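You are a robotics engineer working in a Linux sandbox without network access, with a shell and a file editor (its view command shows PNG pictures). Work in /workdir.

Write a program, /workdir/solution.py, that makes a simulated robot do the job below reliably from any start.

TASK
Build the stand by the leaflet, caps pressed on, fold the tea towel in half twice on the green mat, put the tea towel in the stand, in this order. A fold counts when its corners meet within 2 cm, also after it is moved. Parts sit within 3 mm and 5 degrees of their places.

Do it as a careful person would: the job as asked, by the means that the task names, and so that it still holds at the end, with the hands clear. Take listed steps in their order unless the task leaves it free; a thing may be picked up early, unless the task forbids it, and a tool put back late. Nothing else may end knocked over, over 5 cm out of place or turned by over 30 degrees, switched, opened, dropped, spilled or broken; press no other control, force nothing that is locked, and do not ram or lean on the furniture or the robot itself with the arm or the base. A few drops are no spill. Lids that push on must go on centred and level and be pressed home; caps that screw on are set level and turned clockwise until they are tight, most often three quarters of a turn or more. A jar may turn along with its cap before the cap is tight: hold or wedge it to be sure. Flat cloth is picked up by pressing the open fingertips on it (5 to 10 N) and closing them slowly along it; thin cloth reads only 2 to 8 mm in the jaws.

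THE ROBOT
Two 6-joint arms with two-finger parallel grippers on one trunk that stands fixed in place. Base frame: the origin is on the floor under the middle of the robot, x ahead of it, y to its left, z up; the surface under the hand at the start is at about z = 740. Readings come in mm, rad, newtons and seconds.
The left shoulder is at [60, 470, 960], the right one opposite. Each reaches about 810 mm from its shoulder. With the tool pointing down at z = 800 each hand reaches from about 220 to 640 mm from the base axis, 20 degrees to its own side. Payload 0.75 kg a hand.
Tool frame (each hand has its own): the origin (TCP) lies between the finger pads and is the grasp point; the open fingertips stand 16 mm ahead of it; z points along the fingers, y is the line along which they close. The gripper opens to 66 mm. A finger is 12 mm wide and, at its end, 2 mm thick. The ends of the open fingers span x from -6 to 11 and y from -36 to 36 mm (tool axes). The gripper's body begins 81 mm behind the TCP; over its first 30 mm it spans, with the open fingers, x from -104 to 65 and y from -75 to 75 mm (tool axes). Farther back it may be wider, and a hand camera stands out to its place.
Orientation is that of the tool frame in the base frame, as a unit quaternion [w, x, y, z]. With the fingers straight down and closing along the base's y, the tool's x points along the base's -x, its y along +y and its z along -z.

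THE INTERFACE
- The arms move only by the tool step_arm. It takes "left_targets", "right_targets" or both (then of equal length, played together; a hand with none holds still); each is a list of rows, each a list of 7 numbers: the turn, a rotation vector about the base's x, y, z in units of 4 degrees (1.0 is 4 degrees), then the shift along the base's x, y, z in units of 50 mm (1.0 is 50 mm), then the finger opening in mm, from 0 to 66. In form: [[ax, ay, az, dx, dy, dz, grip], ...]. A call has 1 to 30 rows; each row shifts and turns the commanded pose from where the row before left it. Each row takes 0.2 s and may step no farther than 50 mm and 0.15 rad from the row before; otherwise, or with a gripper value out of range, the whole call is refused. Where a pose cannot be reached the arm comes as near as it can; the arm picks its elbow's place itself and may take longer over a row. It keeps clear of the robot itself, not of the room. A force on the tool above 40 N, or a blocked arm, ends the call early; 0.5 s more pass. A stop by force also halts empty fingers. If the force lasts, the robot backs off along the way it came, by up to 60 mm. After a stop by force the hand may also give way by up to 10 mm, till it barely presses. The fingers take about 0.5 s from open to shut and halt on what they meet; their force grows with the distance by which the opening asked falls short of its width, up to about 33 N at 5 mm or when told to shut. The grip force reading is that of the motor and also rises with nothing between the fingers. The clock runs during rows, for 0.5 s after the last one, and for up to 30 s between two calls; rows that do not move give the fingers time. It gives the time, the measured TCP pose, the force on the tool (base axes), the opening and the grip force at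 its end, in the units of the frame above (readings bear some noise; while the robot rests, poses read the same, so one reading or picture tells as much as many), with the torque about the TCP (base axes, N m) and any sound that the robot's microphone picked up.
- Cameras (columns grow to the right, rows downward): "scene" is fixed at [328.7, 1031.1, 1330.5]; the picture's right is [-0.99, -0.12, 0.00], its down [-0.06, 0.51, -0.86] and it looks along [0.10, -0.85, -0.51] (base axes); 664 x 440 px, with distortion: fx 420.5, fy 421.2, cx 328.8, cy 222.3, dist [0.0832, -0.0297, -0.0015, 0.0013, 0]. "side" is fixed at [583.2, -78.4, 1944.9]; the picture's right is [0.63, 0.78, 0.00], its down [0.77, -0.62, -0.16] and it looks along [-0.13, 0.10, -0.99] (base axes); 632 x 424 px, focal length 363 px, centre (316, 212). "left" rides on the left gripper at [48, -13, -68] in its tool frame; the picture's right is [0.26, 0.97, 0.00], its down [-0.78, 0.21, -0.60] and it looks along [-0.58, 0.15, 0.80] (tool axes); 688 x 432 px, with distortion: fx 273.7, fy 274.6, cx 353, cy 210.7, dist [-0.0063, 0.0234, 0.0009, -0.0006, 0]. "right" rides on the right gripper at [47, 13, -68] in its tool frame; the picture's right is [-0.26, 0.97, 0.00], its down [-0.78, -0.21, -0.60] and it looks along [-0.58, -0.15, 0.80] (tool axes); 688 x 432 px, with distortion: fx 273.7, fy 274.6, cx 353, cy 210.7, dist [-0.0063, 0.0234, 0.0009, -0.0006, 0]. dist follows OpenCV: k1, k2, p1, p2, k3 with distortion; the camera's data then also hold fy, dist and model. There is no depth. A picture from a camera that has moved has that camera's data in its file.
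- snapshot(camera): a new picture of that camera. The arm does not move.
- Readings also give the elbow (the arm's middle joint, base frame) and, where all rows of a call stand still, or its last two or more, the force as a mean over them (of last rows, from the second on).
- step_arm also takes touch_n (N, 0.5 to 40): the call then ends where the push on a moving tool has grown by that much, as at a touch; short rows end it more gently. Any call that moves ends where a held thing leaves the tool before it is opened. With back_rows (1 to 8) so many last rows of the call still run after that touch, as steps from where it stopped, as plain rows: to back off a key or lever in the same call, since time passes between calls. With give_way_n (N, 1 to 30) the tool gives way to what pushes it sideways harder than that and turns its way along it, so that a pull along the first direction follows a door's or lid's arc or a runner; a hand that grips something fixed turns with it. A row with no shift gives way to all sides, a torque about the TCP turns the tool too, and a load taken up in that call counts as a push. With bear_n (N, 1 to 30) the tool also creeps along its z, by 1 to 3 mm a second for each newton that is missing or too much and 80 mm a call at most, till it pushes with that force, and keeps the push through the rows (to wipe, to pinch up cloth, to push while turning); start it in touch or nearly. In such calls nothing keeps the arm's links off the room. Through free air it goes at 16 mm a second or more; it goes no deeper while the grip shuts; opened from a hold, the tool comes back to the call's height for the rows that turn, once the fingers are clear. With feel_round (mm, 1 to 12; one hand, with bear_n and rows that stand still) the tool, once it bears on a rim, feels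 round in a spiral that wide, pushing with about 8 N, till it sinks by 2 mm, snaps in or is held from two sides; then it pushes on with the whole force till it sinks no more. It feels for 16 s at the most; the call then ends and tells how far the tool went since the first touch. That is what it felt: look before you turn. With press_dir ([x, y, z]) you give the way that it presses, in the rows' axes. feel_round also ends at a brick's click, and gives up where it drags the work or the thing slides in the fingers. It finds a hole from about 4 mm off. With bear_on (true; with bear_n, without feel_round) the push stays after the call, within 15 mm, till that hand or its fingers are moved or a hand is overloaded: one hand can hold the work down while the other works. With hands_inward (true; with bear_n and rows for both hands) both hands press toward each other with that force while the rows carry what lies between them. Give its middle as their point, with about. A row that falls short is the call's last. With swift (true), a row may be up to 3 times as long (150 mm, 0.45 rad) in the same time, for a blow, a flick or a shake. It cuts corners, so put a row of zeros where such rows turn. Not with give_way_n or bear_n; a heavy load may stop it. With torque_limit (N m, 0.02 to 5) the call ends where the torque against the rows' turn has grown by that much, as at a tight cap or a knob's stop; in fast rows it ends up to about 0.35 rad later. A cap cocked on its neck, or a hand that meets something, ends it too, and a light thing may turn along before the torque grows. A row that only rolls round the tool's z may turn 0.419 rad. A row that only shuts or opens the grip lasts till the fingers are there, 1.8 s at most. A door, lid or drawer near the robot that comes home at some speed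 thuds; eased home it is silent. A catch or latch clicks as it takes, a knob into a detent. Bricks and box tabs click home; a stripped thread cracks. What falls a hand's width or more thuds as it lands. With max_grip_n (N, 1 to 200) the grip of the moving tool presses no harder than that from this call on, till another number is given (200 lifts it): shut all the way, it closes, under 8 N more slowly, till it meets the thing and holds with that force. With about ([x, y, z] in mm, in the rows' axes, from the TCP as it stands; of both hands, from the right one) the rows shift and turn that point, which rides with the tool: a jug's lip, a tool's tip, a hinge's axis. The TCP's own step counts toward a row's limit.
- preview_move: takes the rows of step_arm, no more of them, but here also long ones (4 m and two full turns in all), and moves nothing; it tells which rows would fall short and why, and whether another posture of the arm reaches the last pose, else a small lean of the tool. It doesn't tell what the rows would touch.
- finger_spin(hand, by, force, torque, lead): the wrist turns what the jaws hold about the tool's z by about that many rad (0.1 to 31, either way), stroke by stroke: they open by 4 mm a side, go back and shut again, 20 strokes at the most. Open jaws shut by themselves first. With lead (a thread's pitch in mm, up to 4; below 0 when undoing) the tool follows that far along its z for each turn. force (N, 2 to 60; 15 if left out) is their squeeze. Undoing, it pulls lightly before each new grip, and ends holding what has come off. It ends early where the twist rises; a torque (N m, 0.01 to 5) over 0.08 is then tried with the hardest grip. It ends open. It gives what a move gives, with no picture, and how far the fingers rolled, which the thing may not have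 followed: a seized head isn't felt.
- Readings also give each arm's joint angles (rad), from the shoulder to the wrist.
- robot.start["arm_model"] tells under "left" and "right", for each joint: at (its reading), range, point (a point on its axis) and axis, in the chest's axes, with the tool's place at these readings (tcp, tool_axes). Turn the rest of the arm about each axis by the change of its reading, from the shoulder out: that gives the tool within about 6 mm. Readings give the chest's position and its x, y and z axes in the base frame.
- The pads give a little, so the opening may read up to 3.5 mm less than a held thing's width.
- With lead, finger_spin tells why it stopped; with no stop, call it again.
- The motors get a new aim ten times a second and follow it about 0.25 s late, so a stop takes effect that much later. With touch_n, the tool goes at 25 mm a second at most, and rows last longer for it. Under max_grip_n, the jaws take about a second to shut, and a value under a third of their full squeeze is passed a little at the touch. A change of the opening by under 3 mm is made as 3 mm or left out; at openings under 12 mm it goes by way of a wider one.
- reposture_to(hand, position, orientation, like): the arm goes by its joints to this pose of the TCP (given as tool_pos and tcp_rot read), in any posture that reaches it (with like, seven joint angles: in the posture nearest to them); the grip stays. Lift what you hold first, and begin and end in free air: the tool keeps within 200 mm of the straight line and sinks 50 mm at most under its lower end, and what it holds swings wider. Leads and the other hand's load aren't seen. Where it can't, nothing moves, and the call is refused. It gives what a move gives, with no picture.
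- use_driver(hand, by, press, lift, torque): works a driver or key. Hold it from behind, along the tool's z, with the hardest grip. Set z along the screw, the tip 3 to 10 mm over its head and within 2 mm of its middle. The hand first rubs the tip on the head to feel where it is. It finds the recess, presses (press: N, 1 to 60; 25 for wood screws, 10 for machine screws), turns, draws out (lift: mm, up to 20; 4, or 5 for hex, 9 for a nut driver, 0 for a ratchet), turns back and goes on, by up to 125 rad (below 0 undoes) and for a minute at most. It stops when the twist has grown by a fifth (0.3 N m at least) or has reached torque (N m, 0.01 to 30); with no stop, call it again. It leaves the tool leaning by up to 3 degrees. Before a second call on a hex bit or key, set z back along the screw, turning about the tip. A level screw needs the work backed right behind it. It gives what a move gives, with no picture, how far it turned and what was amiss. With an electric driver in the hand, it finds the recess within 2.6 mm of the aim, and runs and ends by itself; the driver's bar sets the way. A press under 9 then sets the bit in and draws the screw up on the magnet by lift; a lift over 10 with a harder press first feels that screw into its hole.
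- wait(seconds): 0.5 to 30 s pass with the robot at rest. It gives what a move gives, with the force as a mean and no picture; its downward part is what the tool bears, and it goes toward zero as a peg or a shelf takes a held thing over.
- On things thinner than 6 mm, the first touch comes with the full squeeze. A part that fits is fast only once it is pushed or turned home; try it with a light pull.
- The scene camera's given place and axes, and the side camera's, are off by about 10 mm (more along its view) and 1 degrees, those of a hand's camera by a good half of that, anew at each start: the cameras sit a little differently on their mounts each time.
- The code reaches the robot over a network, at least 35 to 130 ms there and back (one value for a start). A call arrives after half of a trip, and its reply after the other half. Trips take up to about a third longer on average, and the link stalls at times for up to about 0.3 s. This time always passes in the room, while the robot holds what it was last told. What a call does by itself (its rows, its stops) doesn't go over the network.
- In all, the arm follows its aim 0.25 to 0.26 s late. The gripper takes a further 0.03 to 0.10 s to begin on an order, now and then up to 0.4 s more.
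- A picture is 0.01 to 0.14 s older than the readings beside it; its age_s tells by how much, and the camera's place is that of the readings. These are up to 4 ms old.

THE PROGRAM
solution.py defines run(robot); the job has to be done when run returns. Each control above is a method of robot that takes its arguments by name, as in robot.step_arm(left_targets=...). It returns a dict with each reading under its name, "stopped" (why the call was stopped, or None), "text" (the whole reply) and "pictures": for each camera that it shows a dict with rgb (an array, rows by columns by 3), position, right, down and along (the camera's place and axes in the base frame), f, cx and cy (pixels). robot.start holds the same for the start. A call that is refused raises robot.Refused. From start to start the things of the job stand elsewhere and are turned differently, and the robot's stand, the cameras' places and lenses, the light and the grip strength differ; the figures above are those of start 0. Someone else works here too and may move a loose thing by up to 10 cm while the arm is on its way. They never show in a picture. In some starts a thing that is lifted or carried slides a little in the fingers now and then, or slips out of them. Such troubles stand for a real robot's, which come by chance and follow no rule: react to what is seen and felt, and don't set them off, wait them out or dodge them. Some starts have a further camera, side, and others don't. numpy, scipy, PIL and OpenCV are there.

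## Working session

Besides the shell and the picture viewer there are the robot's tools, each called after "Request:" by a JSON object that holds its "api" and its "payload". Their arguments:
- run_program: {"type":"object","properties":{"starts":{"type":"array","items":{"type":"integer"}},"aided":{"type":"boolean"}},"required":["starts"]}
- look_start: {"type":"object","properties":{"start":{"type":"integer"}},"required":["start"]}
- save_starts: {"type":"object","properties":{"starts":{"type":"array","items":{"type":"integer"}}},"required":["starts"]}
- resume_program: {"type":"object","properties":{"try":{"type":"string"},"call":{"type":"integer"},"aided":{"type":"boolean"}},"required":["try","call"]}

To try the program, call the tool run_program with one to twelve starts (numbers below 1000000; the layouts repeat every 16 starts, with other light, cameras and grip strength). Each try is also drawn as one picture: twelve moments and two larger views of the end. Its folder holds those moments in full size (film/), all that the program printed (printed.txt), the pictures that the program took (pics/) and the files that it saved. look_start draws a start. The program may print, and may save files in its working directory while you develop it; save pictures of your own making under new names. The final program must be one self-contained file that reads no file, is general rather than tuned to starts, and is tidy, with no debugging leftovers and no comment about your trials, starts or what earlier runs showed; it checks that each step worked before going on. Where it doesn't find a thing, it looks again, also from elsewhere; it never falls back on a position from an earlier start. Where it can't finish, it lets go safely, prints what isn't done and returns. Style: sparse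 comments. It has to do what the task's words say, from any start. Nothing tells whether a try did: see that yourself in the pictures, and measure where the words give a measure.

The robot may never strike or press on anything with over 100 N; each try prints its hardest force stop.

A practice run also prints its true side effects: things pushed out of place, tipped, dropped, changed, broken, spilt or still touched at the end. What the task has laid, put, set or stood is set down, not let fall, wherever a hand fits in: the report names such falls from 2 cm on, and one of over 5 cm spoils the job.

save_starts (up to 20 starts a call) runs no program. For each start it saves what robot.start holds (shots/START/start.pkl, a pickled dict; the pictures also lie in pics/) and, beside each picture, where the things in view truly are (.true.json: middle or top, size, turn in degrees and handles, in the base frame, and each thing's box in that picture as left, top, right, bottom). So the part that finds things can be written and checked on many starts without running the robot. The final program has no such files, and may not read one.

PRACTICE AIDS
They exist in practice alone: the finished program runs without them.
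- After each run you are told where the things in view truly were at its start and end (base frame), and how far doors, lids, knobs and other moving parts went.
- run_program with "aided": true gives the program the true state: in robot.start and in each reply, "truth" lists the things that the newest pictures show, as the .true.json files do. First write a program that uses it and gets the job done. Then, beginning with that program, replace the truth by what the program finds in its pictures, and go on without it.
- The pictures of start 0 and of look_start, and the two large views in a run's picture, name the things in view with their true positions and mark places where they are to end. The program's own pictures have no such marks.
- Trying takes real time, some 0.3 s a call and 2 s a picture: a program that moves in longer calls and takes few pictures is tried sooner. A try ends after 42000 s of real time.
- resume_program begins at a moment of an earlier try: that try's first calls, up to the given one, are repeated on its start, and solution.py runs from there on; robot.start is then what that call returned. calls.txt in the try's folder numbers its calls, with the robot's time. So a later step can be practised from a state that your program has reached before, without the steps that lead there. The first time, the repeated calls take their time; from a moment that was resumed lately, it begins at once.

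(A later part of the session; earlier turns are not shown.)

```bash
cd /workdir/dev; python3 t60.py laid1 115; ./lg.sh "TRIAL" 115 | sed 's/\. / /g; s/  */ /g'
```

```text
115_start4    op -     | laid1 L [-7 -7] R [-3 -2]
115_start6    op -     | laid1 L [-12   3] R [2 9]
115_start7    op -     | laid1 L [ 3 -2] R [0 5]
115_start13   op -     | laid1 L [-5 -7] R [1 0]
== 115_start13
TRIAL C shut 2.6 2.6 before [1 0 2.] up [ 3 -3 -1.] z 83.0
TRIAL D shut 5.2 4.9 before [9 1 0.] up [ -4 -10 -2.] z 88.0
TRIAL O shut 7.0 4.6 before [10 2 0.] up [ 7 -5 0.] z 83.0
TRIAL A shut 7.2 7.0 before [10 -5 0.] up [ 3 -9 -4.] z 71.0
TRIAL B shut 6.7 6.1 before [ 7 -2 -1.] up [ 6 -7 -2.] z 75.0
TRIAL C shut 7.0 7.0 before [ 8 -1 0.] up [ -2 3 -11.] z 79.0
 STOP stopped in row 16 (right hand): the held thing left the tool; the commanded pose is now the measured one []
TRIAL D shut 14.2 9.6 before [ 3 17 -3.] up [ 10 12 -36.] z 80.0
TRIAL O shut 6.4 4.9 before [ 6 26 -28.] up [ 8 9 -34.] z 79.0
TRIAL A shut 5.2 5.2 before [ 7 31 -26.] up [ 15 7 -32.] z 80.0
TRIAL B shut 7.2 6.4 before [ 3 33 -23.] up [ 11 8 -30.] z 79.0
== 115_start4
TRIAL D shut 3.0 3.0 before [-3 -2 1.] up [ 5 11 4.] z 93.0
TRIAL O shut 10.7 3.5 before [-3 1 2.] up [-8 -4 -1.] z 82.0
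TRIAL A shut 2.9 2.9 before [-3 -1 1.] up [-1 0 -1.] z 88.0
TRIAL B shut 3.5 3.5 before [ 0 0 -2.] up [ -1 -11 4.] z 89.0
 raise Trouble('an end of the towel is not where it was')
<run_path>.Trouble: an end of the towel is not where it was
== 115_start6
TRIAL A shut 3.7 3.7 before [2 9 2.] up [ 0 -2 2.] z 91.0
TRIAL B shut 7.0 3.7 before [18 16 3.] up [15 6 9.] z 93.0
 raise Trouble('an end of the towel is not where it was')
<run_path>.Trouble: an end of the towel is not where it was
== 115_start7
TRIAL B shut 7.1 4.1 before [0 5 2.] up [12 0 13.] z 97.0
 raise Trouble('an end of the towel is not where it was')
<run_path>.Trouble: an end of the towel is not where it was
```

```bash
cd /workdir && cat > /tmp/p.py <<'EOF'
exec(open('dev/ed.py').read())
between('src/h_towel.py', "    def scoop(self", "    def fold_across", '''    def scoop(self, arm, edge):
        """Gathers both layers at an edge, whose x points into the cloth.

        One finger pins them while the other pushes them up into a ridge; the jaws shut on that just off the mat.
        """
        opening, half_shut = P['scoop2'], P['switch']
        inward, pin = edge[:3, 0], apply(edge, [opening - P['outside'], 0, 0])
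        heading = handy(arm, pin, bearing(edge[:, 1]))
        pitch, push = max(least_pitch(arm, spot, heading) for spot in (pin, edge[:3, 3])), {arm: -P['force2'] * UP}
        poses = [frame(pin, spin(np.cross(inward, UP) * rad(3.2 - 2.4 * width / opening))) @ tip_pose(-width / 2 * inward, heading, pitch)
                 for width in np.linspace(opening, half_shut, 14)]
        self.travel(arm, raised(poses[0], 50), raised(poses[0], 14), opening=opening)
        self.settle(arm, within=2)
        self.move(arm, poses[0], speed=30)
        self.move_together({arm: poses[:1] * 3}, speed=0, push=push)
        say('PRESSED', tips(arm) - apply(arm.goal, TIP * UP), 'tilt', float(deg(arm.pose[2, 1]) * np.sign(arm.pose[:3, 1] @ inward)))  #dev
        self.move_together({arm: poses[1:]}, speed=0, grips={arm: half_shut}, push=push)
        self.shoot(arm, 'scooped')  #dev
        free = raised(poses[-1], P['up'])
        self.move_together({arm: [free] * 2}, speed=0)
        self.move_together({arm: [shifted(free, step * P['drift'] * inward) for step in np.linspace(0, half_shut, 9)[1:]]}, speed=0, grips={arm: 0})
        self.jaws(arm, 0, 2)
        say('SCOOP', float(deg(arm.pose[2, 1]) * np.sign(arm.pose[:3, 1] @ inward)), np.r_[arm.opening, arm.force, tips(arm) - apply(arm.goal, TIP * UP)]); peek(self, 'scooped')  #dev
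        self.move(arm, raised(poses[-1], 15), speed=60)
        if arm.opening < 1:
            raise Trouble(f'the {arm.name} hand missed the towel')

''')
sub('src/h_towel.py',
("lifts=(1, 3, 5, 8),", "switch=30, up=3, drift=0,"),
(" lag=0, tilt2=0.8,", ""), (" rate=2.4,", ""),
(", P['scoop2'], P['tilt2'], P['force2'])", ")"),
("end -= 18 * pitch", "end -= 10 * pitch"),
("frame([-5, 3, 0], rz(rad(-0.8)))", "frame([-3, 3, 0], rz(rad(-1.2)))"))
between('src/h_towel.py', "    def jog(self", "    def find_folded", '''    def jog(self):
        """One finger stands on the mat as a stop at the open corner, and the other rubs the upper layers up to it."""
        arm, corner = self.left, self.folded @ frame([*FOLDED, 0])
        shot = self.look(arm, apply(corner, [-10, 0, 0]), 0, 230, 16, 4, 'open')
        corner, share = self.cloth([shot]).corner(corner, 1, (60, 35), 40)
        say('OPEN', corner[:3, 3], float(deg(bearing(corner[:, 0]))), float(share), 'moved', apply(inverse(self.folded), corner[:3, 3])[:2] - FOLDED)  #dev
        if share < 0.35:
            raise Trouble('the open corner of the towel is not where it was')
        self.look(arm, apply(corner, [-10, -15, 0]), -0.6, 140, 14, 8, 'near')  #dev
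        corner, push = frame(corner[:3, 3], self.folded[:3, :3]), {arm: -8 * UP}
        stop, heading = apply(corner, [-16, P['stop'], -1]), bearing(corner[:, 0])
        for pitch in rad(np.arange(0, 36, 2.5)):
            poses = [frame(stop, spin(-corner[:3, 0] * P['rub'] / (width + 2))) @ tip_pose(-width / 2 * corner[:3, 1], heading, pitch)
                     for width in np.linspace(*P['jog'], 9)]
            if arm.margin(poses[0]) > 0.08:
                break
        self.travel(arm, raised(poses[0], 50), raised(poses[0], 18), opening=P['jog'][0])
        self.settle(arm, within=1.5)
        self.move(arm, poses[0], speed=30)
        self.move_together({arm: poses[:1] * 3}, speed=0, push=push)
        self.move_together({arm: poses[1:] + poses[-1:]}, speed=0, grips={arm: P['jog'][1]}, push=push)
        say('JOG', tips(arm) - apply(arm.goal, TIP * UP), float(deg(pitch)), arm.opening)  #dev
        self.move_together({arm: [raised(arm.pose, 15), raised(arm.pose, 60)]}, speed=40, grips={arm: 40})
        watch(self, self.left, apply(self.folded, [10, 75, 15]), -np.pi / 2 + 0.2, 250, 45); peek(self, 'jogged'); self.watcher = None  #dev
        self.rest(arm)

''')
sub('src/h_towel.py', ("        peek(self, 'laid1')  #dev\n", """        peek(self, 'laid1')  #dev
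        for arm in self.arms: self.look(arm, apply(edge, [-10, arm.side * 185, 0]), -0.3 * arm.side, 140, 14, 8, 'near1')  #dev
"""))
EOF
python3 /tmp/p.py && sed -i 's/^VARIANTS = .*/VARIANTS = {1: dict(drift=-0.5), 2: dict(drift=0.5)}/' dev/e51.py && python3 dev/build.py dev/devtools.py dev/e51.py
```

```text
(no output)
```

Request:
{"api": "run_program", "payload": {"starts": [4,5,6,7,13,20,22,23,29,36,39], "aided": true}}

```text
start 4: the program ran to its end; ended at 409 s after 255 calls; force stops 0; side effects: none; picture: runs/116_start4/film.png
truly, at the start (base frame, mm): stand middle [430.0, -313.0, 779.0], turned -94.0 degrees; long slat middle [283.0, 462.0, 754.0], turned -87.0 degrees; long slat middle [326.0, 464.0, 754.0], turned -87.0 degrees; long slat middle [368.0, 467.0, 754.0], turned -87.0 degrees; long slat middle [411.0, 469.0, 754.0], turned -87.0 degrees; short slat middle [452.0, 511.0, 754.0], turned -87.0 degrees; short slat middle [494.0, 514.0, 754.0], turned -87.0 degrees; short slat middle [537.0, 516.0, 754.0], turned -87.0 degrees; short slat middle [580.0, 518.0, 754.0], turned -87.0 degrees; price board middle [430.0, -313.0, 778.0], turned -94.0 degrees; dowel cap middle [518.0, 356.0, 758.0], turned 86.0 degrees; dowel cap middle [741.0, 383.0, 749.0], turned -113.0 degrees; tea towel middle [420.0, 69.0, 741.0], its own corners [[259.0, 263.0, 741.0], [296.0, -135.0, 741.0], [572.0, -121.0, 741.0], [535.0, 279.0, 741.0]], 100% lying open; green mat top [435.0, 30.0, 740.0], turned -90.0 degrees; stand top [430.0, -313.0, 752.0], turned -94.0 degrees; slat board middle [433.0, 470.0, 744.0], turned -87.0 degrees
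truly, at the end (base frame, mm): stand middle [430.0, -313.0, 779.0], turned -94.0 degrees; long slat middle [283.0, 462.0, 754.0], turned -87.0 degrees; long slat middle [326.0, 464.0, 754.0], turned -87.0 degrees; long slat middle [368.0, 467.0, 754.0], turned -87.0 degrees; long slat middle [411.0, 469.0, 754.0], turned -87.0 degrees; short slat middle [452.0, 511.0, 754.0], turned -87.0 degrees; short slat middle [494.0, 514.0, 754.0], turned -87.0 degrees; short slat middle [537.0, 516.0, 754.0], turned -87.0 degrees; short slat middle [580.0, 518.0, 754.0], turned -87.0 degrees; price board middle [430.0, -313.0, 778.0], turned -94.0 degrees; dowel cap middle [518.0, 356.0, 758.0], turned 86.0 degrees; dowel cap middle [741.0, 383.0, 749.0], turned -113.0 degrees; tea towel middle [381.0, 41.0, 745.0], its own corners [[443.0, 129.0, 741.0], [450.0, 126.0, 747.0], [451.0, 143.0, 741.0], [444.0, 127.0, 742.0]], 28% lying open; green mat top [435.0, 30.0, 740.0], turned -90.0 degrees; stand top [430.0, -313.0, 752.0], turned -94.0 degrees; slat board middle [433.0, 470.0, 744.0], turned -87.0 degrees

start 5: the program ran to its end; ended at 405 s after 264 calls; force stops 0; side effects: none; picture: runs/116_start5/film.png
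truly, at the start (base frame, mm): stand middle [500.0, -488.0, 779.0], turned -97.0 degrees; long slat middle [338.0, 315.0, 754.0], turned -89.0 degrees; long slat middle [380.0, 316.0, 754.0], turned -89.0 degrees; long slat middle [423.0, 316.0, 754.0], turned -89.0 degrees; long slat middle [466.0, 317.0, 754.0], turned -89.0 degrees; short slat middle [508.0, 357.0, 754.0], turned -89.0 degrees; short slat middle [551.0, 358.0, 754.0], turned -89.0 degrees; short slat middle [594.0, 358.0, 754.0], turned -89.0 degrees; short slat middle [723.0, 323.0, 751.0], turned 159.0 degrees; price board middle [500.0, -488.0, 778.0], turned -97.0 degrees; dowel cap middle [534.0, 192.0, 758.0], turned -89.0 degrees; dowel cap middle [708.0, 175.0, 749.0], turned 138.0 degrees; tea towel middle [446.0, -78.0, 741.0], its own corners [[371.0, 160.0, 753.0], [257.0, -220.0, 727.0], [515.0, -311.0, 741.0], [633.0, 72.0, 741.0]], 100% lying open; green mat top [485.0, -120.0, 740.0], turned -90.0 degrees; stand top [500.0, -488.0, 752.0], turned -97.0 degrees; slat board middle [488.0, 317.0, 744.0], turned -89.0 degrees
truly, at the end (base frame, mm): stand middle [500.0, -488.0, 779.0], turned -97.0 degrees; long slat middle [338.0, 315.0, 754.0], turned -89.0 degrees; long slat middle [380.0, 316.0, 754.0], turned -89.0 degrees; long slat middle [423.0, 316.0, 754.0], turned -89.0 degrees; long slat middle [466.0, 317.0, 754.0], turned -89.0 degrees; short slat middle [508.0, 357.0, 754.0], turned -89.0 degrees; short slat middle [551.0, 358.0, 754.0], turned -89.0 degrees; short slat middle [594.0, 358.0, 754.0], turned -89.0 degrees; short slat middle [723.0, 323.0, 751.0], turned 159.0 degrees; price board middle [500.0, -488.0, 778.0], turned -97.0 degrees; dowel cap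 middle [534.0, 192.0, 758.0], turned -89.0 degrees; dowel cap middle [708.0, 175.0, 749.0], turned 138.0 degrees; tea towel middle [411.0, -112.0, 746.0], its own corners [[454.0, 20.0, 741.0], [421.0, -197.0, 771.0], [446.0, 5.0, 754.0], [472.0, -18.0, 741.0]], 29% lying open; green mat top [485.0, -120.0, 740.0], turned -90.0 degrees; stand top [500.0, -488.0, 752.0], turned -97.0 degrees; slat board middle [488.0, 317.0, 744.0], turned -89.0 degrees

start 6: the program ran to its end; ended at 403 s after 267 calls; force stops 0; side effects: none; picture: runs/116_start6/film.png
truly, at the start (base frame, mm): stand middle [431.0, -323.0, 779.0], turned -76.0 degrees; long slat middle [296.0, 456.0, 754.0], turned -89.0 degrees; long slat middle [339.0, 457.0, 754.0], turned -89.0 degrees; long slat middle [382.0, 378.0, 754.0], turned 90.0 degrees; long slat middle [424.0, 458.0, 754.0], turned -89.0 degrees; short slat middle [467.0, 499.0, 754.0], turned -89.0 degrees; short slat middle [513.0, 545.0, 754.0], turned 90.0 degrees; short slat middle [552.0, 500.0, 754.0], turned -89.0 degrees; short slat middle [674.0, 524.0, 745.0], turned 80.0 degrees; price board middle [431.0, -323.0, 778.0], turned -76.0 degrees; dowel cap middle [503.0, 283.0, 751.0], turned 13.0 degrees; dowel cap middle [606.0, 349.0, 758.0], turned -93.0 degrees; tea towel middle [361.0, 25.0, 740.0], its own corners [[247.0, 251.0, 741.0], [213.0, -147.0, 708.0], [467.0, -194.0, 741.0], [520.0, 204.0, 741.0]], 100% lying open; green mat top [435.0, 30.0, 740.0], turned -90.0 degrees; stand top [431.0, -323.0, 752.0], turned -76.0 degrees
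truly, at the end (base frame, mm): stand middle [431.0, -323.0, 779.0], turned -76.0 degrees; long slat middle [296.0, 456.0, 754.0], turned -89.0 degrees; long slat middle [339.0, 457.0, 754.0], turned -89.0 degrees; long slat middle [382.0, 378.0, 754.0], turned 90.0 degrees; long slat middle [424.0, 458.0, 754.0], turned -89.0 degrees; short slat middle [467.0, 499.0, 754.0], turned -89.0 degrees; short slat middle [513.0, 545.0, 754.0], turned 90.0 degrees; short slat middle [552.0, 500.0, 754.0], turned -89.0 degrees; short slat middle [674.0, 524.0, 745.0], turned 80.0 degrees; price board middle [431.0, -323.0, 778.0], turned -76.0 degrees; dowel cap middle [503.0, 283.0, 751.0], turned 13.0 degrees; dowel cap middle [606.0, 349.0, 758.0], turned -93.0 degrees; tea towel middle [381.0, 48.0, 745.0], its own corners [[451.0, 139.0, 741.0], [462.0, 123.0, 746.0], [463.0, 140.0, 744.0], [452.0, 124.0, 743.0]], 29% lying open; green mat top [435.0, 30.0, 740.0], turned -90.0 degrees; stand top [431.0, -323.0, 752.0], turned -76.0 degrees; slat board middle [446.0, 459.0, 744.0], turned -89.0 degrees

start 7: the program ran to its end; ended at 395 s after 259 calls; force stops 0; side effects: none; picture: runs/116_start7/film.png
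truly, at the start (base frame, mm): stand middle [449.0, -460.0, 779.0], turned -70.0 degrees; long slat middle [282.0, 308.0, 754.0], turned -89.0 degrees; long slat middle [325.0, 309.0, 754.0], turned -89.0 degrees; long slat middle [368.0, 309.0, 754.0], turned -89.0 degrees; long slat middle [411.0, 310.0, 754.0], turned -89.0 degrees; short slat middle [453.0, 350.0, 754.0], turned -89.0 degrees; short slat middle [496.0, 351.0, 754.0], turned -89.0 degrees; short slat middle [539.0, 351.0, 754.0], turned -89.0 degrees; short slat middle [745.0, 324.0, 745.0], turned -96.0 degrees; price board middle [449.0, -460.0, 778.0], turned -70.0 degrees; dowel cap middle [508.0, 181.0, 758.0], turned -2.0 degrees; dowel cap middle [688.0, 157.0, 749.0], turned 123.0 degrees; tea towel middle [411.0, -118.0, 741.0], its own corners [[320.0, 117.0, 741.0], [229.0, -273.0, 741.0], [496.0, -346.0, 741.0], [588.0, 44.0, 741.0]], 100% lying open; green mat top [435.0, -120.0, 740.0], turned -90.0 degrees; stand top [449.0, -460.0, 752.0], turned -70.0 degrees; slat board middle [432.0, 310.0, 744.0], turned -89.0 degrees
truly, at the end (base frame, mm): stand middle [449.0, -460.0, 779.0], turned -70.0 degrees; long slat middle [282.0, 308.0, 754.0], turned -89.0 degrees; long slat middle [325.0, 309.0, 754.0], turned -89.0 degrees; long slat middle [368.0, 309.0, 754.0], turned -89.0 degrees; long slat middle [411.0, 310.0, 754.0], turned -89.0 degrees; short slat middle [453.0, 350.0, 754.0], turned -89.0 degrees; short slat middle [496.0, 351.0, 754.0], turned -89.0 degrees; short slat middle [539.0, 351.0, 754.0], turned -89.0 degrees; short slat middle [745.0, 324.0, 745.0], turned -96.0 degrees; price board middle [449.0, -460.0, 778.0], turned -70.0 degrees; dowel cap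 middle [508.0, 181.0, 758.0], turned -2.0 degrees; dowel cap middle [688.0, 157.0, 749.0], turned 123.0 degrees; tea towel middle [365.0, -82.0, 745.0], its own corners [[426.0, 14.0, 741.0], [433.0, 8.0, 750.0], [431.0, 18.0, 742.0], [431.0, 1.0, 743.0]], 26% lying open; green mat top [435.0, -120.0, 740.0], turned -90.0 degrees; stand top [449.0, -460.0, 752.0], turned -70.0 degrees; slat board middle [432.0, 310.0, 744.0], turned -89.0 degrees

start 13: the program ran to its end; ended at 435 s after 280 calls; force stops 0; side effects: none; picture: runs/116_start13/film.png
truly, at the start (base frame, mm): stand middle [410.0, -343.0, 779.0], turned -89.0 degrees; long slat middle [281.0, 477.0, 754.0], turned -93.0 degrees; long slat middle [324.0, 475.0, 754.0], turned -93.0 degrees; long slat middle [367.0, 472.0, 754.0], turned -93.0 degrees; long slat middle [409.0, 470.0, 754.0], turned -93.0 degrees; short slat middle [746.0, 437.0, 745.0], turned 68.0 degrees; short slat middle [497.0, 506.0, 754.0], turned -93.0 degrees; short slat middle [539.0, 504.0, 754.0], turned -93.0 degrees; short slat middle [582.0, 502.0, 754.0], turned -93.0 degrees; price board middle [410.0, -343.0, 778.0], turned -89.0 degrees; dowel cap middle [452.0, 323.0, 758.0], turned -36.0 degrees; dowel cap middle [568.0, 324.0, 758.0], turned 119.0 degrees; tea towel middle [412.0, -16.0, 741.0], its own corners [[233.0, 162.0, 741.0], [308.0, -231.0, 742.0], [582.0, -190.0, 741.0], [507.0, 205.0, 741.0]], 100% lying open; green mat top [435.0, 30.0, 740.0], turned -90.0 degrees; stand top [410.0, -343.0, 752.0], turned -89.0 degrees; slat board middle [431.0, 469.0, 744.0], turned -93.0 degrees
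truly, at the end (base frame, mm): stand middle [410.0, -343.0, 779.0], turned -89.0 degrees; long slat middle [281.0, 477.0, 754.0], turned -93.0 degrees; long slat middle [324.0, 475.0, 754.0], turned -93.0 degrees; long slat middle [367.0, 472.0, 754.0], turned -93.0 degrees; long slat middle [409.0, 470.0, 754.0], turned -93.0 degrees; short slat middle [746.0, 437.0, 745.0], turned 68.0 degrees; short slat middle [497.0, 506.0, 754.0], turned -93.0 degrees; short slat middle [539.0, 504.0, 754.0], turned -93.0 degrees; short slat middle [582.0, 502.0, 754.0], turned -93.0 degrees; price board middle [410.0, -343.0, 778.0], turned -89.0 degrees; dowel cap middle [452.0, 323.0, 758.0], turned -36.0 degrees; dowel cap middle [568.0, 324.0, 758.0], turned 119.0 degrees; tea towel middle [370.0, 6.0, 747.0], its own corners [[411.0, 138.0, 741.0], [398.0, -82.0, 765.0], [418.0, 121.0, 742.0], [426.0, 100.0, 741.0]], 30% lying open; green mat top [435.0, 30.0, 740.0], turned -90.0 degrees; stand top [410.0, -343.0, 752.0], turned -89.0 degrees; slat board middle [431.0, 469.0, 744.0], turned -93.0 degrees

start 20: the program ran to its end; ended at 408 s after 255 calls; force stops 0; side effects: none; picture: runs/116_start20/film.png
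truly, at the start (base frame, mm): stand middle [430.0, -313.0, 779.0], turned -94.0 degrees; long slat middle [283.0, 462.0, 754.0], turned -87.0 degrees; long slat middle [326.0, 464.0, 754.0], turned -87.0 degrees; long slat middle [368.0, 467.0, 754.0], turned -87.0 degrees; long slat middle [411.0, 469.0, 754.0], turned -87.0 degrees; short slat middle [452.0, 511.0, 754.0], turned -87.0 degrees; short slat middle [494.0, 514.0, 754.0], turned -87.0 degrees; short slat middle [537.0, 516.0, 754.0], turned -87.0 degrees; short slat middle [580.0, 518.0, 754.0], turned -87.0 degrees; price board middle [430.0, -313.0, 778.0], turned -94.0 degrees; dowel cap middle [518.0, 356.0, 758.0], turned 86.0 degrees; dowel cap middle [741.0, 383.0, 749.0], turned -113.0 degrees; tea towel middle [420.0, 69.0, 741.0], its own corners [[259.0, 263.0, 741.0], [296.0, -135.0, 741.0], [572.0, -121.0, 741.0], [535.0, 279.0, 741.0]], 100% lying open; green mat top [435.0, 30.0, 740.0], turned -90.0 degrees; stand top [430.0, -313.0, 752.0], turned -94.0 degrees; slat board middle [433.0, 470.0, 744.0], turned -87.0 degrees
truly, at the end (base frame, mm): stand middle [430.0, -313.0, 779.0], turned -94.0 degrees; long slat middle [283.0, 462.0, 754.0], turned -87.0 degrees; long slat middle [326.0, 464.0, 754.0], turned -87.0 degrees; long slat middle [368.0, 467.0, 754.0], turned -87.0 degrees; long slat middle [411.0, 469.0, 754.0], turned -87.0 degrees; short slat middle [452.0, 511.0, 754.0], turned -87.0 degrees; short slat middle [494.0, 514.0, 754.0], turned -87.0 degrees; short slat middle [537.0, 516.0, 754.0], turned -87.0 degrees; short slat middle [580.0, 518.0, 754.0], turned -87.0 degrees; price board middle [430.0, -313.0, 778.0], turned -94.0 degrees; dowel cap middle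 [518.0, 356.0, 758.0], turned 86.0 degrees; dowel cap middle [741.0, 383.0, 749.0], turned -113.0 degrees; tea towel middle [365.0, 50.0, 745.0], its own corners [[429.0, 148.0, 741.0], [429.0, 141.0, 751.0], [432.0, 152.0, 742.0], [431.0, 130.0, 742.0]], 26% lying open; green mat top [435.0, 30.0, 740.0], turned -90.0 degrees; stand top [430.0, -313.0, 752.0], turned -94.0 degrees; slat board middle [433.0, 470.0, 744.0], turned -87.0 degrees

start 22: the program ran to its end; ended at 415 s after 260 calls; force stops 0; side effects: none; picture: runs/116_start22/film.png
truly, at the start (base frame, mm): stand middle [431.0, -323.0, 779.0], turned -76.0 degrees; long slat middle [296.0, 456.0, 754.0], turned -89.0 degrees; long slat middle [339.0, 457.0, 754.0], turned -89.0 degrees; long slat middle [382.0, 378.0, 754.0], turned 90.0 degrees; long slat middle [424.0, 458.0, 754.0], turned -89.0 degrees; short slat middle [467.0, 499.0, 754.0], turned -89.0 degrees; short slat middle [513.0, 545.0, 754.0], turned 90.0 degrees; short slat middle [552.0, 500.0, 754.0], turned -89.0 degrees; short slat middle [674.0, 524.0, 745.0], turned 80.0 degrees; price board middle [431.0, -323.0, 778.0], turned -76.0 degrees; dowel cap middle [503.0, 283.0, 751.0], turned 13.0 degrees; dowel cap middle [606.0, 349.0, 758.0], turned -93.0 degrees; tea towel middle [361.0, 25.0, 740.0], its own corners [[247.0, 251.0, 741.0], [213.0, -147.0, 708.0], [467.0, -194.0, 741.0], [520.0, 204.0, 741.0]], 100% lying open; green mat top [435.0, 30.0, 740.0], turned -90.0 degrees; stand top [431.0, -323.0, 752.0], turned -76.0 degrees; slat board middle [446.0, 459.0, 744.0], turned -89.0 degrees
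truly, at the end (base frame, mm): stand middle [431.0, -323.0, 779.0], turned -76.0 degrees; long slat middle [296.0, 456.0, 754.0], turned -89.0 degrees; long slat middle [339.0, 457.0, 754.0], turned -89.0 degrees; long slat middle [380.0, 396.0, 754.0], turned 89.0 degrees; long slat middle [424.0, 458.0, 754.0], turned -89.0 degrees; short slat middle [467.0, 499.0, 754.0], turned -89.0 degrees; short slat middle [513.0, 545.0, 754.0], turned 90.0 degrees; short slat middle [552.0, 500.0, 754.0], turned -89.0 degrees; short slat middle [674.0, 524.0, 745.0], turned 80.0 degrees; price board middle [431.0, -323.0, 778.0], turned -76.0 degrees; dowel cap middle [503.0, 283.0, 751.0], turned 13.0 degrees; dowel cap middle [606.0, 349.0, 758.0], turned -93.0 degrees; tea towel middle [366.0, 39.0, 745.0], its own corners [[442.0, 130.0, 741.0], [447.0, 123.0, 744.0], [424.0, 143.0, 746.0], [419.0, 123.0, 743.0]], 29% lying open; green mat top [435.0, 30.0, 740.0], turned -90.0 degrees; stand top [431.0, -323.0, 752.0], turned -76.0 degrees; slat board middle [446.0, 459.0, 744.0], turned -89.0 degrees

start 23: the program ran to its end; ended at 406 s after 256 calls; force stops 0; side effects: none; picture: runs/116_start23/film.png
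truly, at the start (base frame, mm): stand middle [449.0, -460.0, 779.0], turned -70.0 degrees; long slat middle [282.0, 308.0, 754.0], turned -89.0 degrees; long slat middle [325.0, 309.0, 754.0], turned -89.0 degrees; long slat middle [368.0, 309.0, 754.0], turned -89.0 degrees; long slat middle [411.0, 310.0, 754.0], turned -89.0 degrees; short slat middle [453.0, 350.0, 754.0], turned -89.0 degrees; short slat middle [496.0, 351.0, 754.0], turned -89.0 degrees; short slat middle [539.0, 351.0, 754.0], turned -89.0 degrees; short slat middle [745.0, 324.0, 745.0], turned -96.0 degrees; price board middle [449.0, -460.0, 778.0], turned -70.0 degrees; dowel cap middle [508.0, 181.0, 758.0], turned -2.0 degrees; dowel cap middle [688.0, 157.0, 749.0], turned 123.0 degrees; tea towel middle [411.0, -118.0, 741.0], its own corners [[320.0, 117.0, 741.0], [229.0, -273.0, 741.0], [496.0, -346.0, 741.0], [588.0, 44.0, 741.0]], 100% lying open; green mat top [435.0, -120.0, 740.0], turned -90.0 degrees; stand top [449.0, -460.0, 752.0], turned -70.0 degrees; slat board middle [432.0, 310.0, 744.0], turned -89.0 degrees
truly, at the end (base frame, mm): stand middle [449.0, -460.0, 779.0], turned -70.0 degrees; long slat middle [282.0, 308.0, 754.0], turned -89.0 degrees; long slat middle [325.0, 309.0, 754.0], turned -89.0 degrees; long slat middle [368.0, 309.0, 754.0], turned -89.0 degrees; long slat middle [411.0, 310.0, 754.0], turned -89.0 degrees; short slat middle [453.0, 350.0, 754.0], turned -89.0 degrees; short slat middle [496.0, 351.0, 754.0], turned -89.0 degrees; short slat middle [539.0, 351.0, 754.0], turned -89.0 degrees; short slat middle [745.0, 324.0, 745.0], turned -96.0 degrees; price board middle [449.0, -460.0, 778.0], turned -70.0 degrees; dowel cap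 middle [508.0, 181.0, 758.0], turned -2.0 degrees; dowel cap middle [688.0, 157.0, 749.0], turned 123.0 degrees; tea towel middle [369.0, -84.0, 745.0], its own corners [[431.0, 14.0, 741.0], [435.0, 6.0, 747.0], [434.0, 16.0, 743.0], [436.0, 0.0, 743.0]], 27% lying open; green mat top [435.0, -120.0, 740.0], turned -90.0 degrees; stand top [449.0, -460.0, 752.0], turned -70.0 degrees; slat board middle [432.0, 310.0, 744.0], turned -89.0 degrees

start 29: the program ran to its end; ended at 440 s after 284 calls; force stops 0; side effects: none; picture: runs/116_start29/film.png
truly, at the start (base frame, mm): stand middle [410.0, -343.0, 779.0], turned -89.0 degrees; long slat middle [281.0, 477.0, 754.0], turned -93.0 degrees; long slat middle [324.0, 475.0, 754.0], turned -93.0 degrees; long slat middle [367.0, 472.0, 754.0], turned -93.0 degrees; long slat middle [409.0, 470.0, 754.0], turned -93.0 degrees; short slat middle [746.0, 437.0, 745.0], turned 68.0 degrees; short slat middle [497.0, 506.0, 754.0], turned -93.0 degrees; short slat middle [539.0, 504.0, 754.0], turned -93.0 degrees; short slat middle [582.0, 502.0, 754.0], turned -93.0 degrees; price board middle [410.0, -343.0, 778.0], turned -89.0 degrees; dowel cap middle [452.0, 323.0, 758.0], turned -36.0 degrees; dowel cap middle [568.0, 324.0, 758.0], turned 119.0 degrees; tea towel middle [412.0, -16.0, 741.0], its own corners [[233.0, 162.0, 741.0], [308.0, -231.0, 742.0], [582.0, -190.0, 741.0], [507.0, 205.0, 741.0]], 100% lying open; green mat top [435.0, 30.0, 740.0], turned -90.0 degrees; stand top [410.0, -343.0, 752.0], turned -89.0 degrees
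truly, at the end (base frame, mm): stand middle [410.0, -343.0, 779.0], turned -89.0 degrees; long slat middle [281.0, 477.0, 754.0], turned -93.0 degrees; long slat middle [324.0, 475.0, 754.0], turned -93.0 degrees; long slat middle [367.0, 472.0, 754.0], turned -93.0 degrees; long slat middle [409.0, 470.0, 754.0], turned -93.0 degrees; short slat middle [746.0, 437.0, 745.0], turned 68.0 degrees; short slat middle [497.0, 506.0, 754.0], turned -93.0 degrees; short slat middle [539.0, 504.0, 754.0], turned -93.0 degrees; short slat middle [582.0, 502.0, 754.0], turned -93.0 degrees; price board middle [410.0, -343.0, 778.0], turned -89.0 degrees; dowel cap middle [452.0, 323.0, 758.0], turned -36.0 degrees; dowel cap middle [568.0, 324.0, 758.0], turned 119.0 degrees; tea towel middle [374.0, 27.0, 745.0], its own corners [[445.0, 119.0, 741.0], [445.0, 111.0, 751.0], [440.0, 128.0, 751.0], [447.0, 101.0, 742.0]], 28% lying open; green mat top [435.0, 30.0, 740.0], turned -90.0 degrees; stand top [410.0, -343.0, 752.0], turned -89.0 degrees; slat board middle [431.0, 469.0, 744.0], turned -93.0 degrees

start 36: the program ran to its end; ended at 446 s after 273 calls; force stops 0; side effects: none; picture: runs/116_start36/film.png
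truly, at the start (base frame, mm): stand middle [430.0, -313.0, 779.0], turned -94.0 degrees; long slat middle [283.0, 462.0, 754.0], turned -87.0 degrees; long slat middle [326.0, 465.0, 754.0], turned -87.0 degrees; long slat middle [368.0, 467.0, 754.0], turned -87.0 degrees; long slat middle [411.0, 469.0, 754.0], turned -87.0 degrees; short slat middle [452.0, 511.0, 754.0], turned -87.0 degrees; short slat middle [494.0, 514.0, 754.0], turned -87.0 degrees; short slat middle [537.0, 516.0, 754.0], turned -87.0 degrees; short slat middle [580.0, 518.0, 754.0], turned -87.0 degrees; price board middle [430.0, -313.0, 778.0], turned -94.0 degrees; dowel cap middle [518.0, 356.0, 758.0], turned 86.0 degrees; dowel cap middle [741.0, 383.0, 749.0], turned -113.0 degrees; tea towel middle [420.0, 69.0, 741.0], its own corners [[258.0, 264.0, 741.0], [296.0, -135.0, 741.0], [572.0, -121.0, 741.0], [535.0, 279.0, 741.0]], 100% lying open; green mat top [435.0, 30.0, 740.0], turned -90.0 degrees; stand top [430.0, -313.0, 752.0], turned -94.0 degrees; stand leaflet middle [741.0, 30.0, 873.0], turned -78.0 degrees
truly, at the end (base frame, mm): stand middle [430.0, -313.0, 779.0], turned -94.0 degrees; long slat middle [283.0, 462.0, 754.0], turned -87.0 degrees; long slat middle [326.0, 465.0, 754.0], turned -87.0 degrees; long slat middle [368.0, 467.0, 754.0], turned -87.0 degrees; long slat middle [411.0, 469.0, 754.0], turned -87.0 degrees; short slat middle [452.0, 511.0, 754.0], turned -87.0 degrees; short slat middle [494.0, 514.0, 754.0], turned -87.0 degrees; short slat middle [537.0, 516.0, 754.0], turned -87.0 degrees; short slat middle [580.0, 518.0, 754.0], turned -87.0 degrees; price board middle [430.0, -313.0, 778.0], turned -94.0 degrees; dowel cap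 middle [518.0, 356.0, 758.0], turned 86.0 degrees; dowel cap middle [741.0, 383.0, 749.0], turned -113.0 degrees; tea towel middle [370.0, 37.0, 745.0], its own corners [[436.0, 131.0, 741.0], [443.0, 121.0, 750.0], [437.0, 138.0, 743.0], [434.0, 121.0, 743.0]], 27% lying open; green mat top [435.0, 30.0, 740.0], turned -90.0 degrees; stand top [430.0, -313.0, 752.0], turned -94.0 degrees; slat board middle [433.0, 470.0, 744.0], turned -87.0 degrees

start 39: the program ran to its end; ended at 397 s after 259 calls; force stops 0; side effects: none; picture: runs/116_start39/film.png
truly, at the start (base frame, mm): stand middle [449.0, -460.0, 779.0], turned -70.0 degrees; long slat middle [282.0, 308.0, 754.0], turned -89.0 degrees; long slat middle [325.0, 309.0, 754.0], turned -89.0 degrees; long slat middle [368.0, 309.0, 754.0], turned -89.0 degrees; long slat middle [411.0, 310.0, 754.0], turned -89.0 degrees; short slat middle [453.0, 350.0, 754.0], turned -89.0 degrees; short slat middle [496.0, 351.0, 754.0], turned -89.0 degrees; short slat middle [539.0, 351.0, 754.0], turned -89.0 degrees; short slat middle [745.0, 324.0, 745.0], turned -96.0 degrees; price board middle [449.0, -460.0, 778.0], turned -70.0 degrees; dowel cap middle [508.0, 181.0, 758.0], turned -2.0 degrees; dowel cap middle [688.0, 157.0, 749.0], turned 123.0 degrees; tea towel middle [411.0, -118.0, 741.0], its own corners [[320.0, 117.0, 741.0], [229.0, -273.0, 741.0], [496.0, -346.0, 741.0], [588.0, 44.0, 741.0]], 100% lying open; green mat top [435.0, -120.0, 740.0], turned -90.0 degrees; stand top [449.0, -460.0, 752.0], turned -70.0 degrees; slat board middle [432.0, 310.0, 744.0], turned -89.0 degrees
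truly, at the end (base frame, mm): stand middle [449.0, -460.0, 779.0], turned -70.0 degrees; long slat middle [282.0, 308.0, 754.0], turned -89.0 degrees; long slat middle [325.0, 309.0, 754.0], turned -89.0 degrees; long slat middle [368.0, 309.0, 754.0], turned -89.0 degrees; long slat middle [411.0, 310.0, 754.0], turned -89.0 degrees; short slat middle [453.0, 350.0, 754.0], turned -89.0 degrees; short slat middle [496.0, 351.0, 754.0], turned -89.0 degrees; short slat middle [539.0, 351.0, 754.0], turned -89.0 degrees; short slat middle [745.0, 324.0, 745.0], turned -96.0 degrees; price board middle [449.0, -460.0, 778.0], turned -70.0 degrees; dowel cap middle [508.0, 181.0, 758.0], turned -2.0 degrees; dowel cap middle [688.0, 157.0, 749.0], turned 123.0 degrees; tea towel middle [367.0, -80.0, 745.0], its own corners [[431.0, 14.0, 741.0], [437.0, 3.0, 750.0], [434.0, 21.0, 748.0], [432.0, 5.0, 743.0]], 27% lying open; green mat top [435.0, -120.0, 740.0], turned -90.0 degrees; stand top [449.0, -460.0, 752.0], turned -70.0 degrees; slat board middle [432.0, 310.0, 744.0], turned -89.0 degrees
```

```bash
cd /workdir/dev; python3 t60.py laid1,done,jogged 116; python3 t63.py 116 | sed 's/seen.*end t ...//'; ./lg.sh NOTHING 116 | grep -B1 -E "Trouble|Error" 
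```

```text
116_start4    op 2.9   | laid1 L [ 2 -8] R [ 3 -2] | done x   2  11   8 y -13  -2 -19 z   2   2   6 w  21 | jogged x   1   8   7 y  -2  14  -3 z   1   0   6 w  18
116_start5    op 9.6   | laid1 L [ 6 -8] R [ 3 -1] | done L [ 18 -38] R [ 25 202] | jogged L [ 18 -38] R [ 25 202]
116_start6    op 3.0   | laid1 L [  1 -11] R [-2 -3] | done x   0  11  10 y -16   0 -26 z   2   3  11 w  30 | jogged x   1  12  11 y -15   1 -16 z   2   3   5 w  20
116_start7    op 3.1   | laid1 L [ 4 -8] R [-2 -2] | done x   5   5   7 y -15   3 -16 z   2   1   8 w  20 | jogged x   5   5   7 y -13   4  -6 z   2   1   9 w  17
116_start13   op 3.8   | laid1 L [-2 -8] R [ 4 -1] | done L [ 15 -38] R [ 18 208] | jogged L [ 15 -38] R [ 20 203]
116_start20   op 3.0   | laid1 L [-3 -9] R [-1 -3] | done x   1   2  -1 y -18   3 -16 z   1   2   8 w  21 | jogged x   2   3   0 y -18   4  -7 z   1   1  10 w  22
116_start22   op 3.2   | laid1 L [-26  -1] R [-6  1] | done x -24 -19   2 y  -6  11 -20 z   2  10   7 w  38 | jogged x -23 -18   5 y  -7  13  -7 z   2   5   3 w  31
116_start23   op 3.2   | laid1 L [ 4 -9] R [ 3 -2] | done x   5   3   4 y -16   0 -19 z   2   3   7 w  21 | jogged x   5   3   4 y -14   2  -8 z   2   2   6 w  16
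116_start29   op 3.0   | laid1 L [  0 -11] R [-4 -4] | done x   1  -5  -1 y -19   9  -9 z   1  10  10 w  30 | jogged x   2  -5   0 y -18   9  -8 z   1  10  10 w  29
116_start36   op 3.2   | laid1 L [-5 -9] R [-4 -2] | done x  -3   1   6 y -13   2 -19 z   2   4   7 w  22 | jogged x  -2   1   7 y -10   7 -10 z   2   2   9 w  19
116_start39   op 2.7   | laid1 L [ 1 -8] R [ 0 -1] | done x   1   4   6 y -11   3 -15 z   2   5   8 w  18 | jogged x   1   3   6 y  -9   7 -11 z   2   7   9 w  18
116_4 L3-L4 [ 3 -2]  op 2.9 lag [-3.2 -0.5 -1.4] moved L4 [-17 7 2] L3 [-16 9 1] L2 -8 L1 -4 short 17
116_5 L3-L4 [ 3 -1]  op 9.6 lag [-2.2 -1.6 -0.5] moved L4 [-16 4 0] L3 [-15 4 0] L2 -7 L1 -5 short 202
116_6 L3-L4 [-2 -3]  op 3.0 lag [-3.1 0.1 0.6] moved L4 [-16 7 5] L3 [-13 10 6] L2 -8 L1 -4 short 26
116_7 L3-L4 [-2 -2]  op 3.1 lag [-3. 0.1 0.1] moved L4 [-18 6 1] L3 [-12 10 1] L2 -10 L1 -3 short 19
116_13 L3-L4 [ 4 -1]  op 9.0 lag [-4.2 0.9 -1.7] moved L4 [-17 10 1] L3 [-14 4 -2] L2 -4 L1 -3 short 208
116_20 L3-L4 [-1 -3]  op 3.0 lag [-1.4 0.6 -0.4] moved L4 [-17 -4 0] L3 [-16 -1 1] L2 -23 L1 -14 short 19
116_22 L3-L4 [-6 1]  op 3.5 lag [-0.4 0.3 0.6] moved L4 [-13 0 0] L3 [-19 8 -2] L2 -20 L1 -14 short 31
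116_23 L3-L4 [ 3 -2]  op 3.2 lag [-0.1 -0.7 0.2] moved L4 [-14 -7 4] L3 [-19 -9 4] L2 -23 L1 -16 short 19
116_29 L3-L4 [-4 -4]  op 3.0 lag [-0.9 -1.6 -0.1] moved L4 [-16 -9 1] L3 [-18 -3 2] L2 -25 L1 -17 short 18
116_36 L3-L4 [-4 -2]  op 3.2 lag [-1. -2.5 -1.2] moved L4 [-16 18 0] L3 [-13 21 1] L2 -2 L1 -2 short 21
116_39 L3-L4 [ 0 -1]  op 2.7 lag [-0.7 -1.5 -1.1] moved L4 [-21 21 0] L3 [-15 22 0] L2 -6 L1 -5 short 18
```

```bash
cd /workdir/dev && cat > t64.py <<'EOF'
import re,sys,glob,numpy as np
for r in sys.argv[1:]:
  for d in sorted(glob.glob(f'/workdir/runs/{r}*'),key=lambda d:int(d.split('start')[1].split('_')[0])):
    L=open(d+'/log.txt').read().split('\n'); out=d.split('/')[-1].replace('start','').ljust(8)
    def pk(tag):
        P=[l for l in L if re.match(rf'PEEK \d+ {tag} ',l)]
        return np.array(eval(P[-1].split()[3]),int) if P else None
    if pk('done') is None or (pk('done')[2]-pk('done')[1])[1]>60: continue
    for t in 'laid1 scooped end low opened left done'.split():
        c=pk(t); out+=f" {t} "+','.join(f'{v:3d}' for v in (c[2]-c[1]))
    print(out)
EOF
python3 t64.py 105 111_start8 112_start9 112_start6 116
```

```text
105_105  laid1  12,  9,  2 scooped  22, -3,  9 end  21, -5, 13 low  17,  0,  5 opened  16,  9,  1 left  16,  9,  1 done   5, 13, -5
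105_109  laid1   2,  3,  1 scooped  16,-11, -1 end  14, -8, -1 low  17, -6,  4 opened  17, 19, -2 left  17, 19, -2 done   8,  2, -3
105_114  laid1   6,  5,  1 scooped  14, -3,  5 end  12,  0,  6 low   8, -1,  9 opened   7,  0,  3 left  10, 18,-13 done  -1,  5, -7
105_121  laid1  15, 13,  1 scooped  17, -3, 11 end  18,-13, 20 low  15, -5, 17 opened  16, 18, 17 left  16, 18, 17 done  13,  3, -1
105_125  laid1   3,  4,  1 scooped  12, -7,  3 end  10, -9, -4 low  13, -8,  4 opened   9,  0,  3 left   9,  1,  3 done   3, 17, -3
105_141  laid1   4,  5,  1 scooped -11,  1,  9 end -11, -5, 19 low -20, -7,  9 opened   0, 10,  3 left   0, 10,  3 done  -3,  9,-10
111_8    laid1   2,  6,  1 scooped  11,  2, 20 end  26,  2, -6 low  32,  6, -5 opened  18,  9, -8 left  18,  9, -8 done   6, -2, -1
112_9    laid1   6,  6,  2 scooped  24,  1,  2 end  23,  2,  8 low  22,  2, 13 opened  23, 17, -1 left  23, 17, -1 done   4,  3, -2
112_6    laid1  -1,  0,  2 scooped   0,  1,  2 end  -3,  1,  0 low  -5,  1,  0 opened   1, -1,  2 left   1, -1,  2 done  -6, 19, -7
116_4    laid1   3, -2,  2 scooped   4,  0,  1 end   6,  1,  1 low   5,  0,  2 opened  10, 13,  3 left  10, 13,  3 done   3, 17, -4
116_6    laid1  -2, -3,  1 scooped   1,  0,  2 end   3,  1,  1 low   0, -2,  1 opened   0, -6,  0 left  -1, -5,  1 done   1, 26, -8
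116_7    laid1  -2, -2,  1 scooped   4,  2,  1 end   5,  2,  2 low   4,  3,  2 opened   7, 26, -6 left  -2, 18,  4 done  -2, 19, -7
116_20   laid1  -1, -3,  1 scooped   0,  0,  2 end   0, -1,  2 low  -1,  0,  2 opened   4,  1,  2 left   4,  1,  2 done   3, 19, -6
116_22   laid1  -6,  1,  2 scooped -12,  9,  0 end -12,  9, -2 low -19,  6, -7 opened  -5, 39,-13 left  -6, 39,-14 done -21, 31,  3
116_23   laid1   3, -2,  2 scooped  -2, -4,  2 end   6,  1,  1 low   7,  2,  2 opened   3,  8, 11 left   1, 16,  6 done  -1, 19, -4
116_29   laid1  -4, -4,  1 scooped  -6,  2,  2 end  -4,  2,  3 low  -4,  0,  9 opened  -3,  1,  2 left  -3,  1,  2 done  -4, 18,  0
116_36   laid1  -4, -2,  1 scooped  -1,  1,  2 end  -1,  1,  4 low  -3,  1,  3 opened  11, 33,-13 left   5, 27, -7 done  -5, 21, -3
116_39   laid1   0, -1,  1 scooped   6,  0,  1 end   5,  0,  3 low   7,  3,  5 opened   6,  5,  9 left   6, 23, -6 done  -2, 18, -3
```

```bash
cd /workdir/dev && python3 t28.py low,opened,left,done 116_start7 116_start36 112_start9
```

```text
(no output)
```

View /workdir/view/a.png

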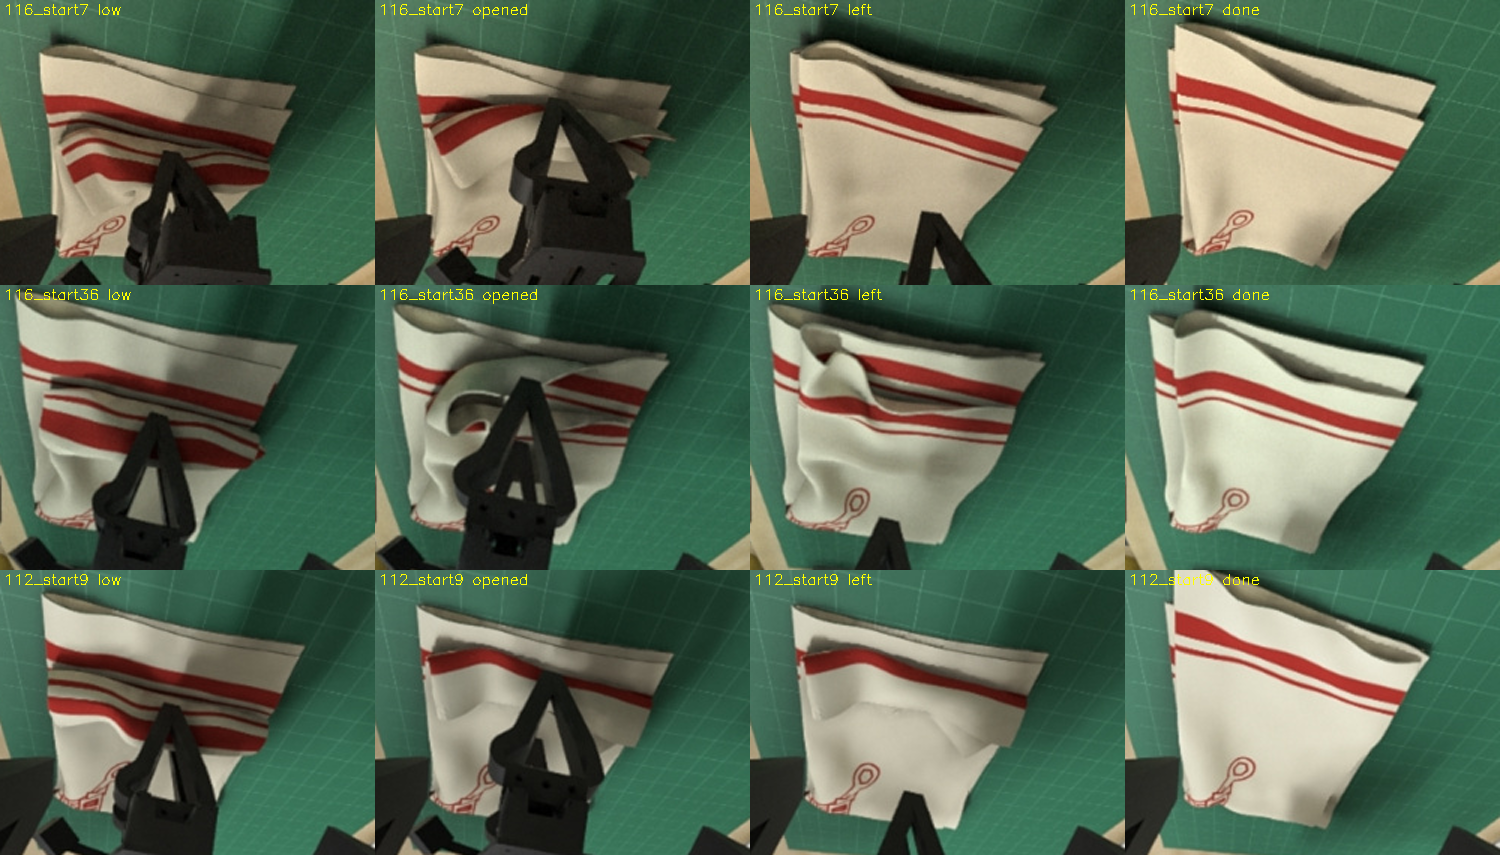

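```bash
cd /workdir && grep -h -E "CHECKPOINT fold1|PEEK.*scooped" runs/116_start13/log.txt runs/116_start5/log.txt | cut -c1-40 && cat > dev/e56.py <<'EOF'
FOLD1 = {13: None, 5: None}
def run(robot):
    import glob, os
    try:
        first = min(int(os.path.basename(f)[6:-4]) for f in glob.glob(f'/workdir/runs/116_start{start_number()}/state_*.pkl'))
        self = restored(Job, robot, 116, first)
        arm = self.right; arm.update(robot.start); arm.grip = 0
        base = arm.pose; self.resync(arm, base)
        say('TRY start', arm.opening); self.shoot(arm, 'step')
        for width, shift in eval(open('/workdir/dev/variant.txt').read()):
            self.move_together({arm: [arm.goal] * 3}, speed=0, grips={arm: width})
            if not any(shift): self.shoot(arm, 'step')
            goal = shifted(base, shift)
            self.move_together({arm: [blend(arm.goal, goal, s) for s in (0.5, 1)]}, speed=0)
            self.move_together({arm: [goal] * 6}, speed=0, grips={arm: 0})
            say('TRY', width, shift, self.jaws(arm, 0, 2), tips(arm)[2]); self.shoot(arm, 'step')
        self.move(arm, shifted(base, [0, 20, 80]), speed=60); peek(self, 'up'); say('TRY up', arm.opening)
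    except Exception:
        say(traceback.format_exc())
EOF
echo "[(18,(0,0,0)),(28,(0,0,0)),(24,(0,-6,0)),(24,(0,4,0)),(24,(0,4,5))]" > dev/variant.txt; python3 dev/build.py dev/devtools.py dev/e56.py
```

```text
CHECKPOINT fold1 204 t 322.5
PEEK 216 scooped [[442,220,741],[395,-16
CHECKPOINT fold1 180 t 286.2
PEEK 194 scooped [[483,98,741],[444,-293
```

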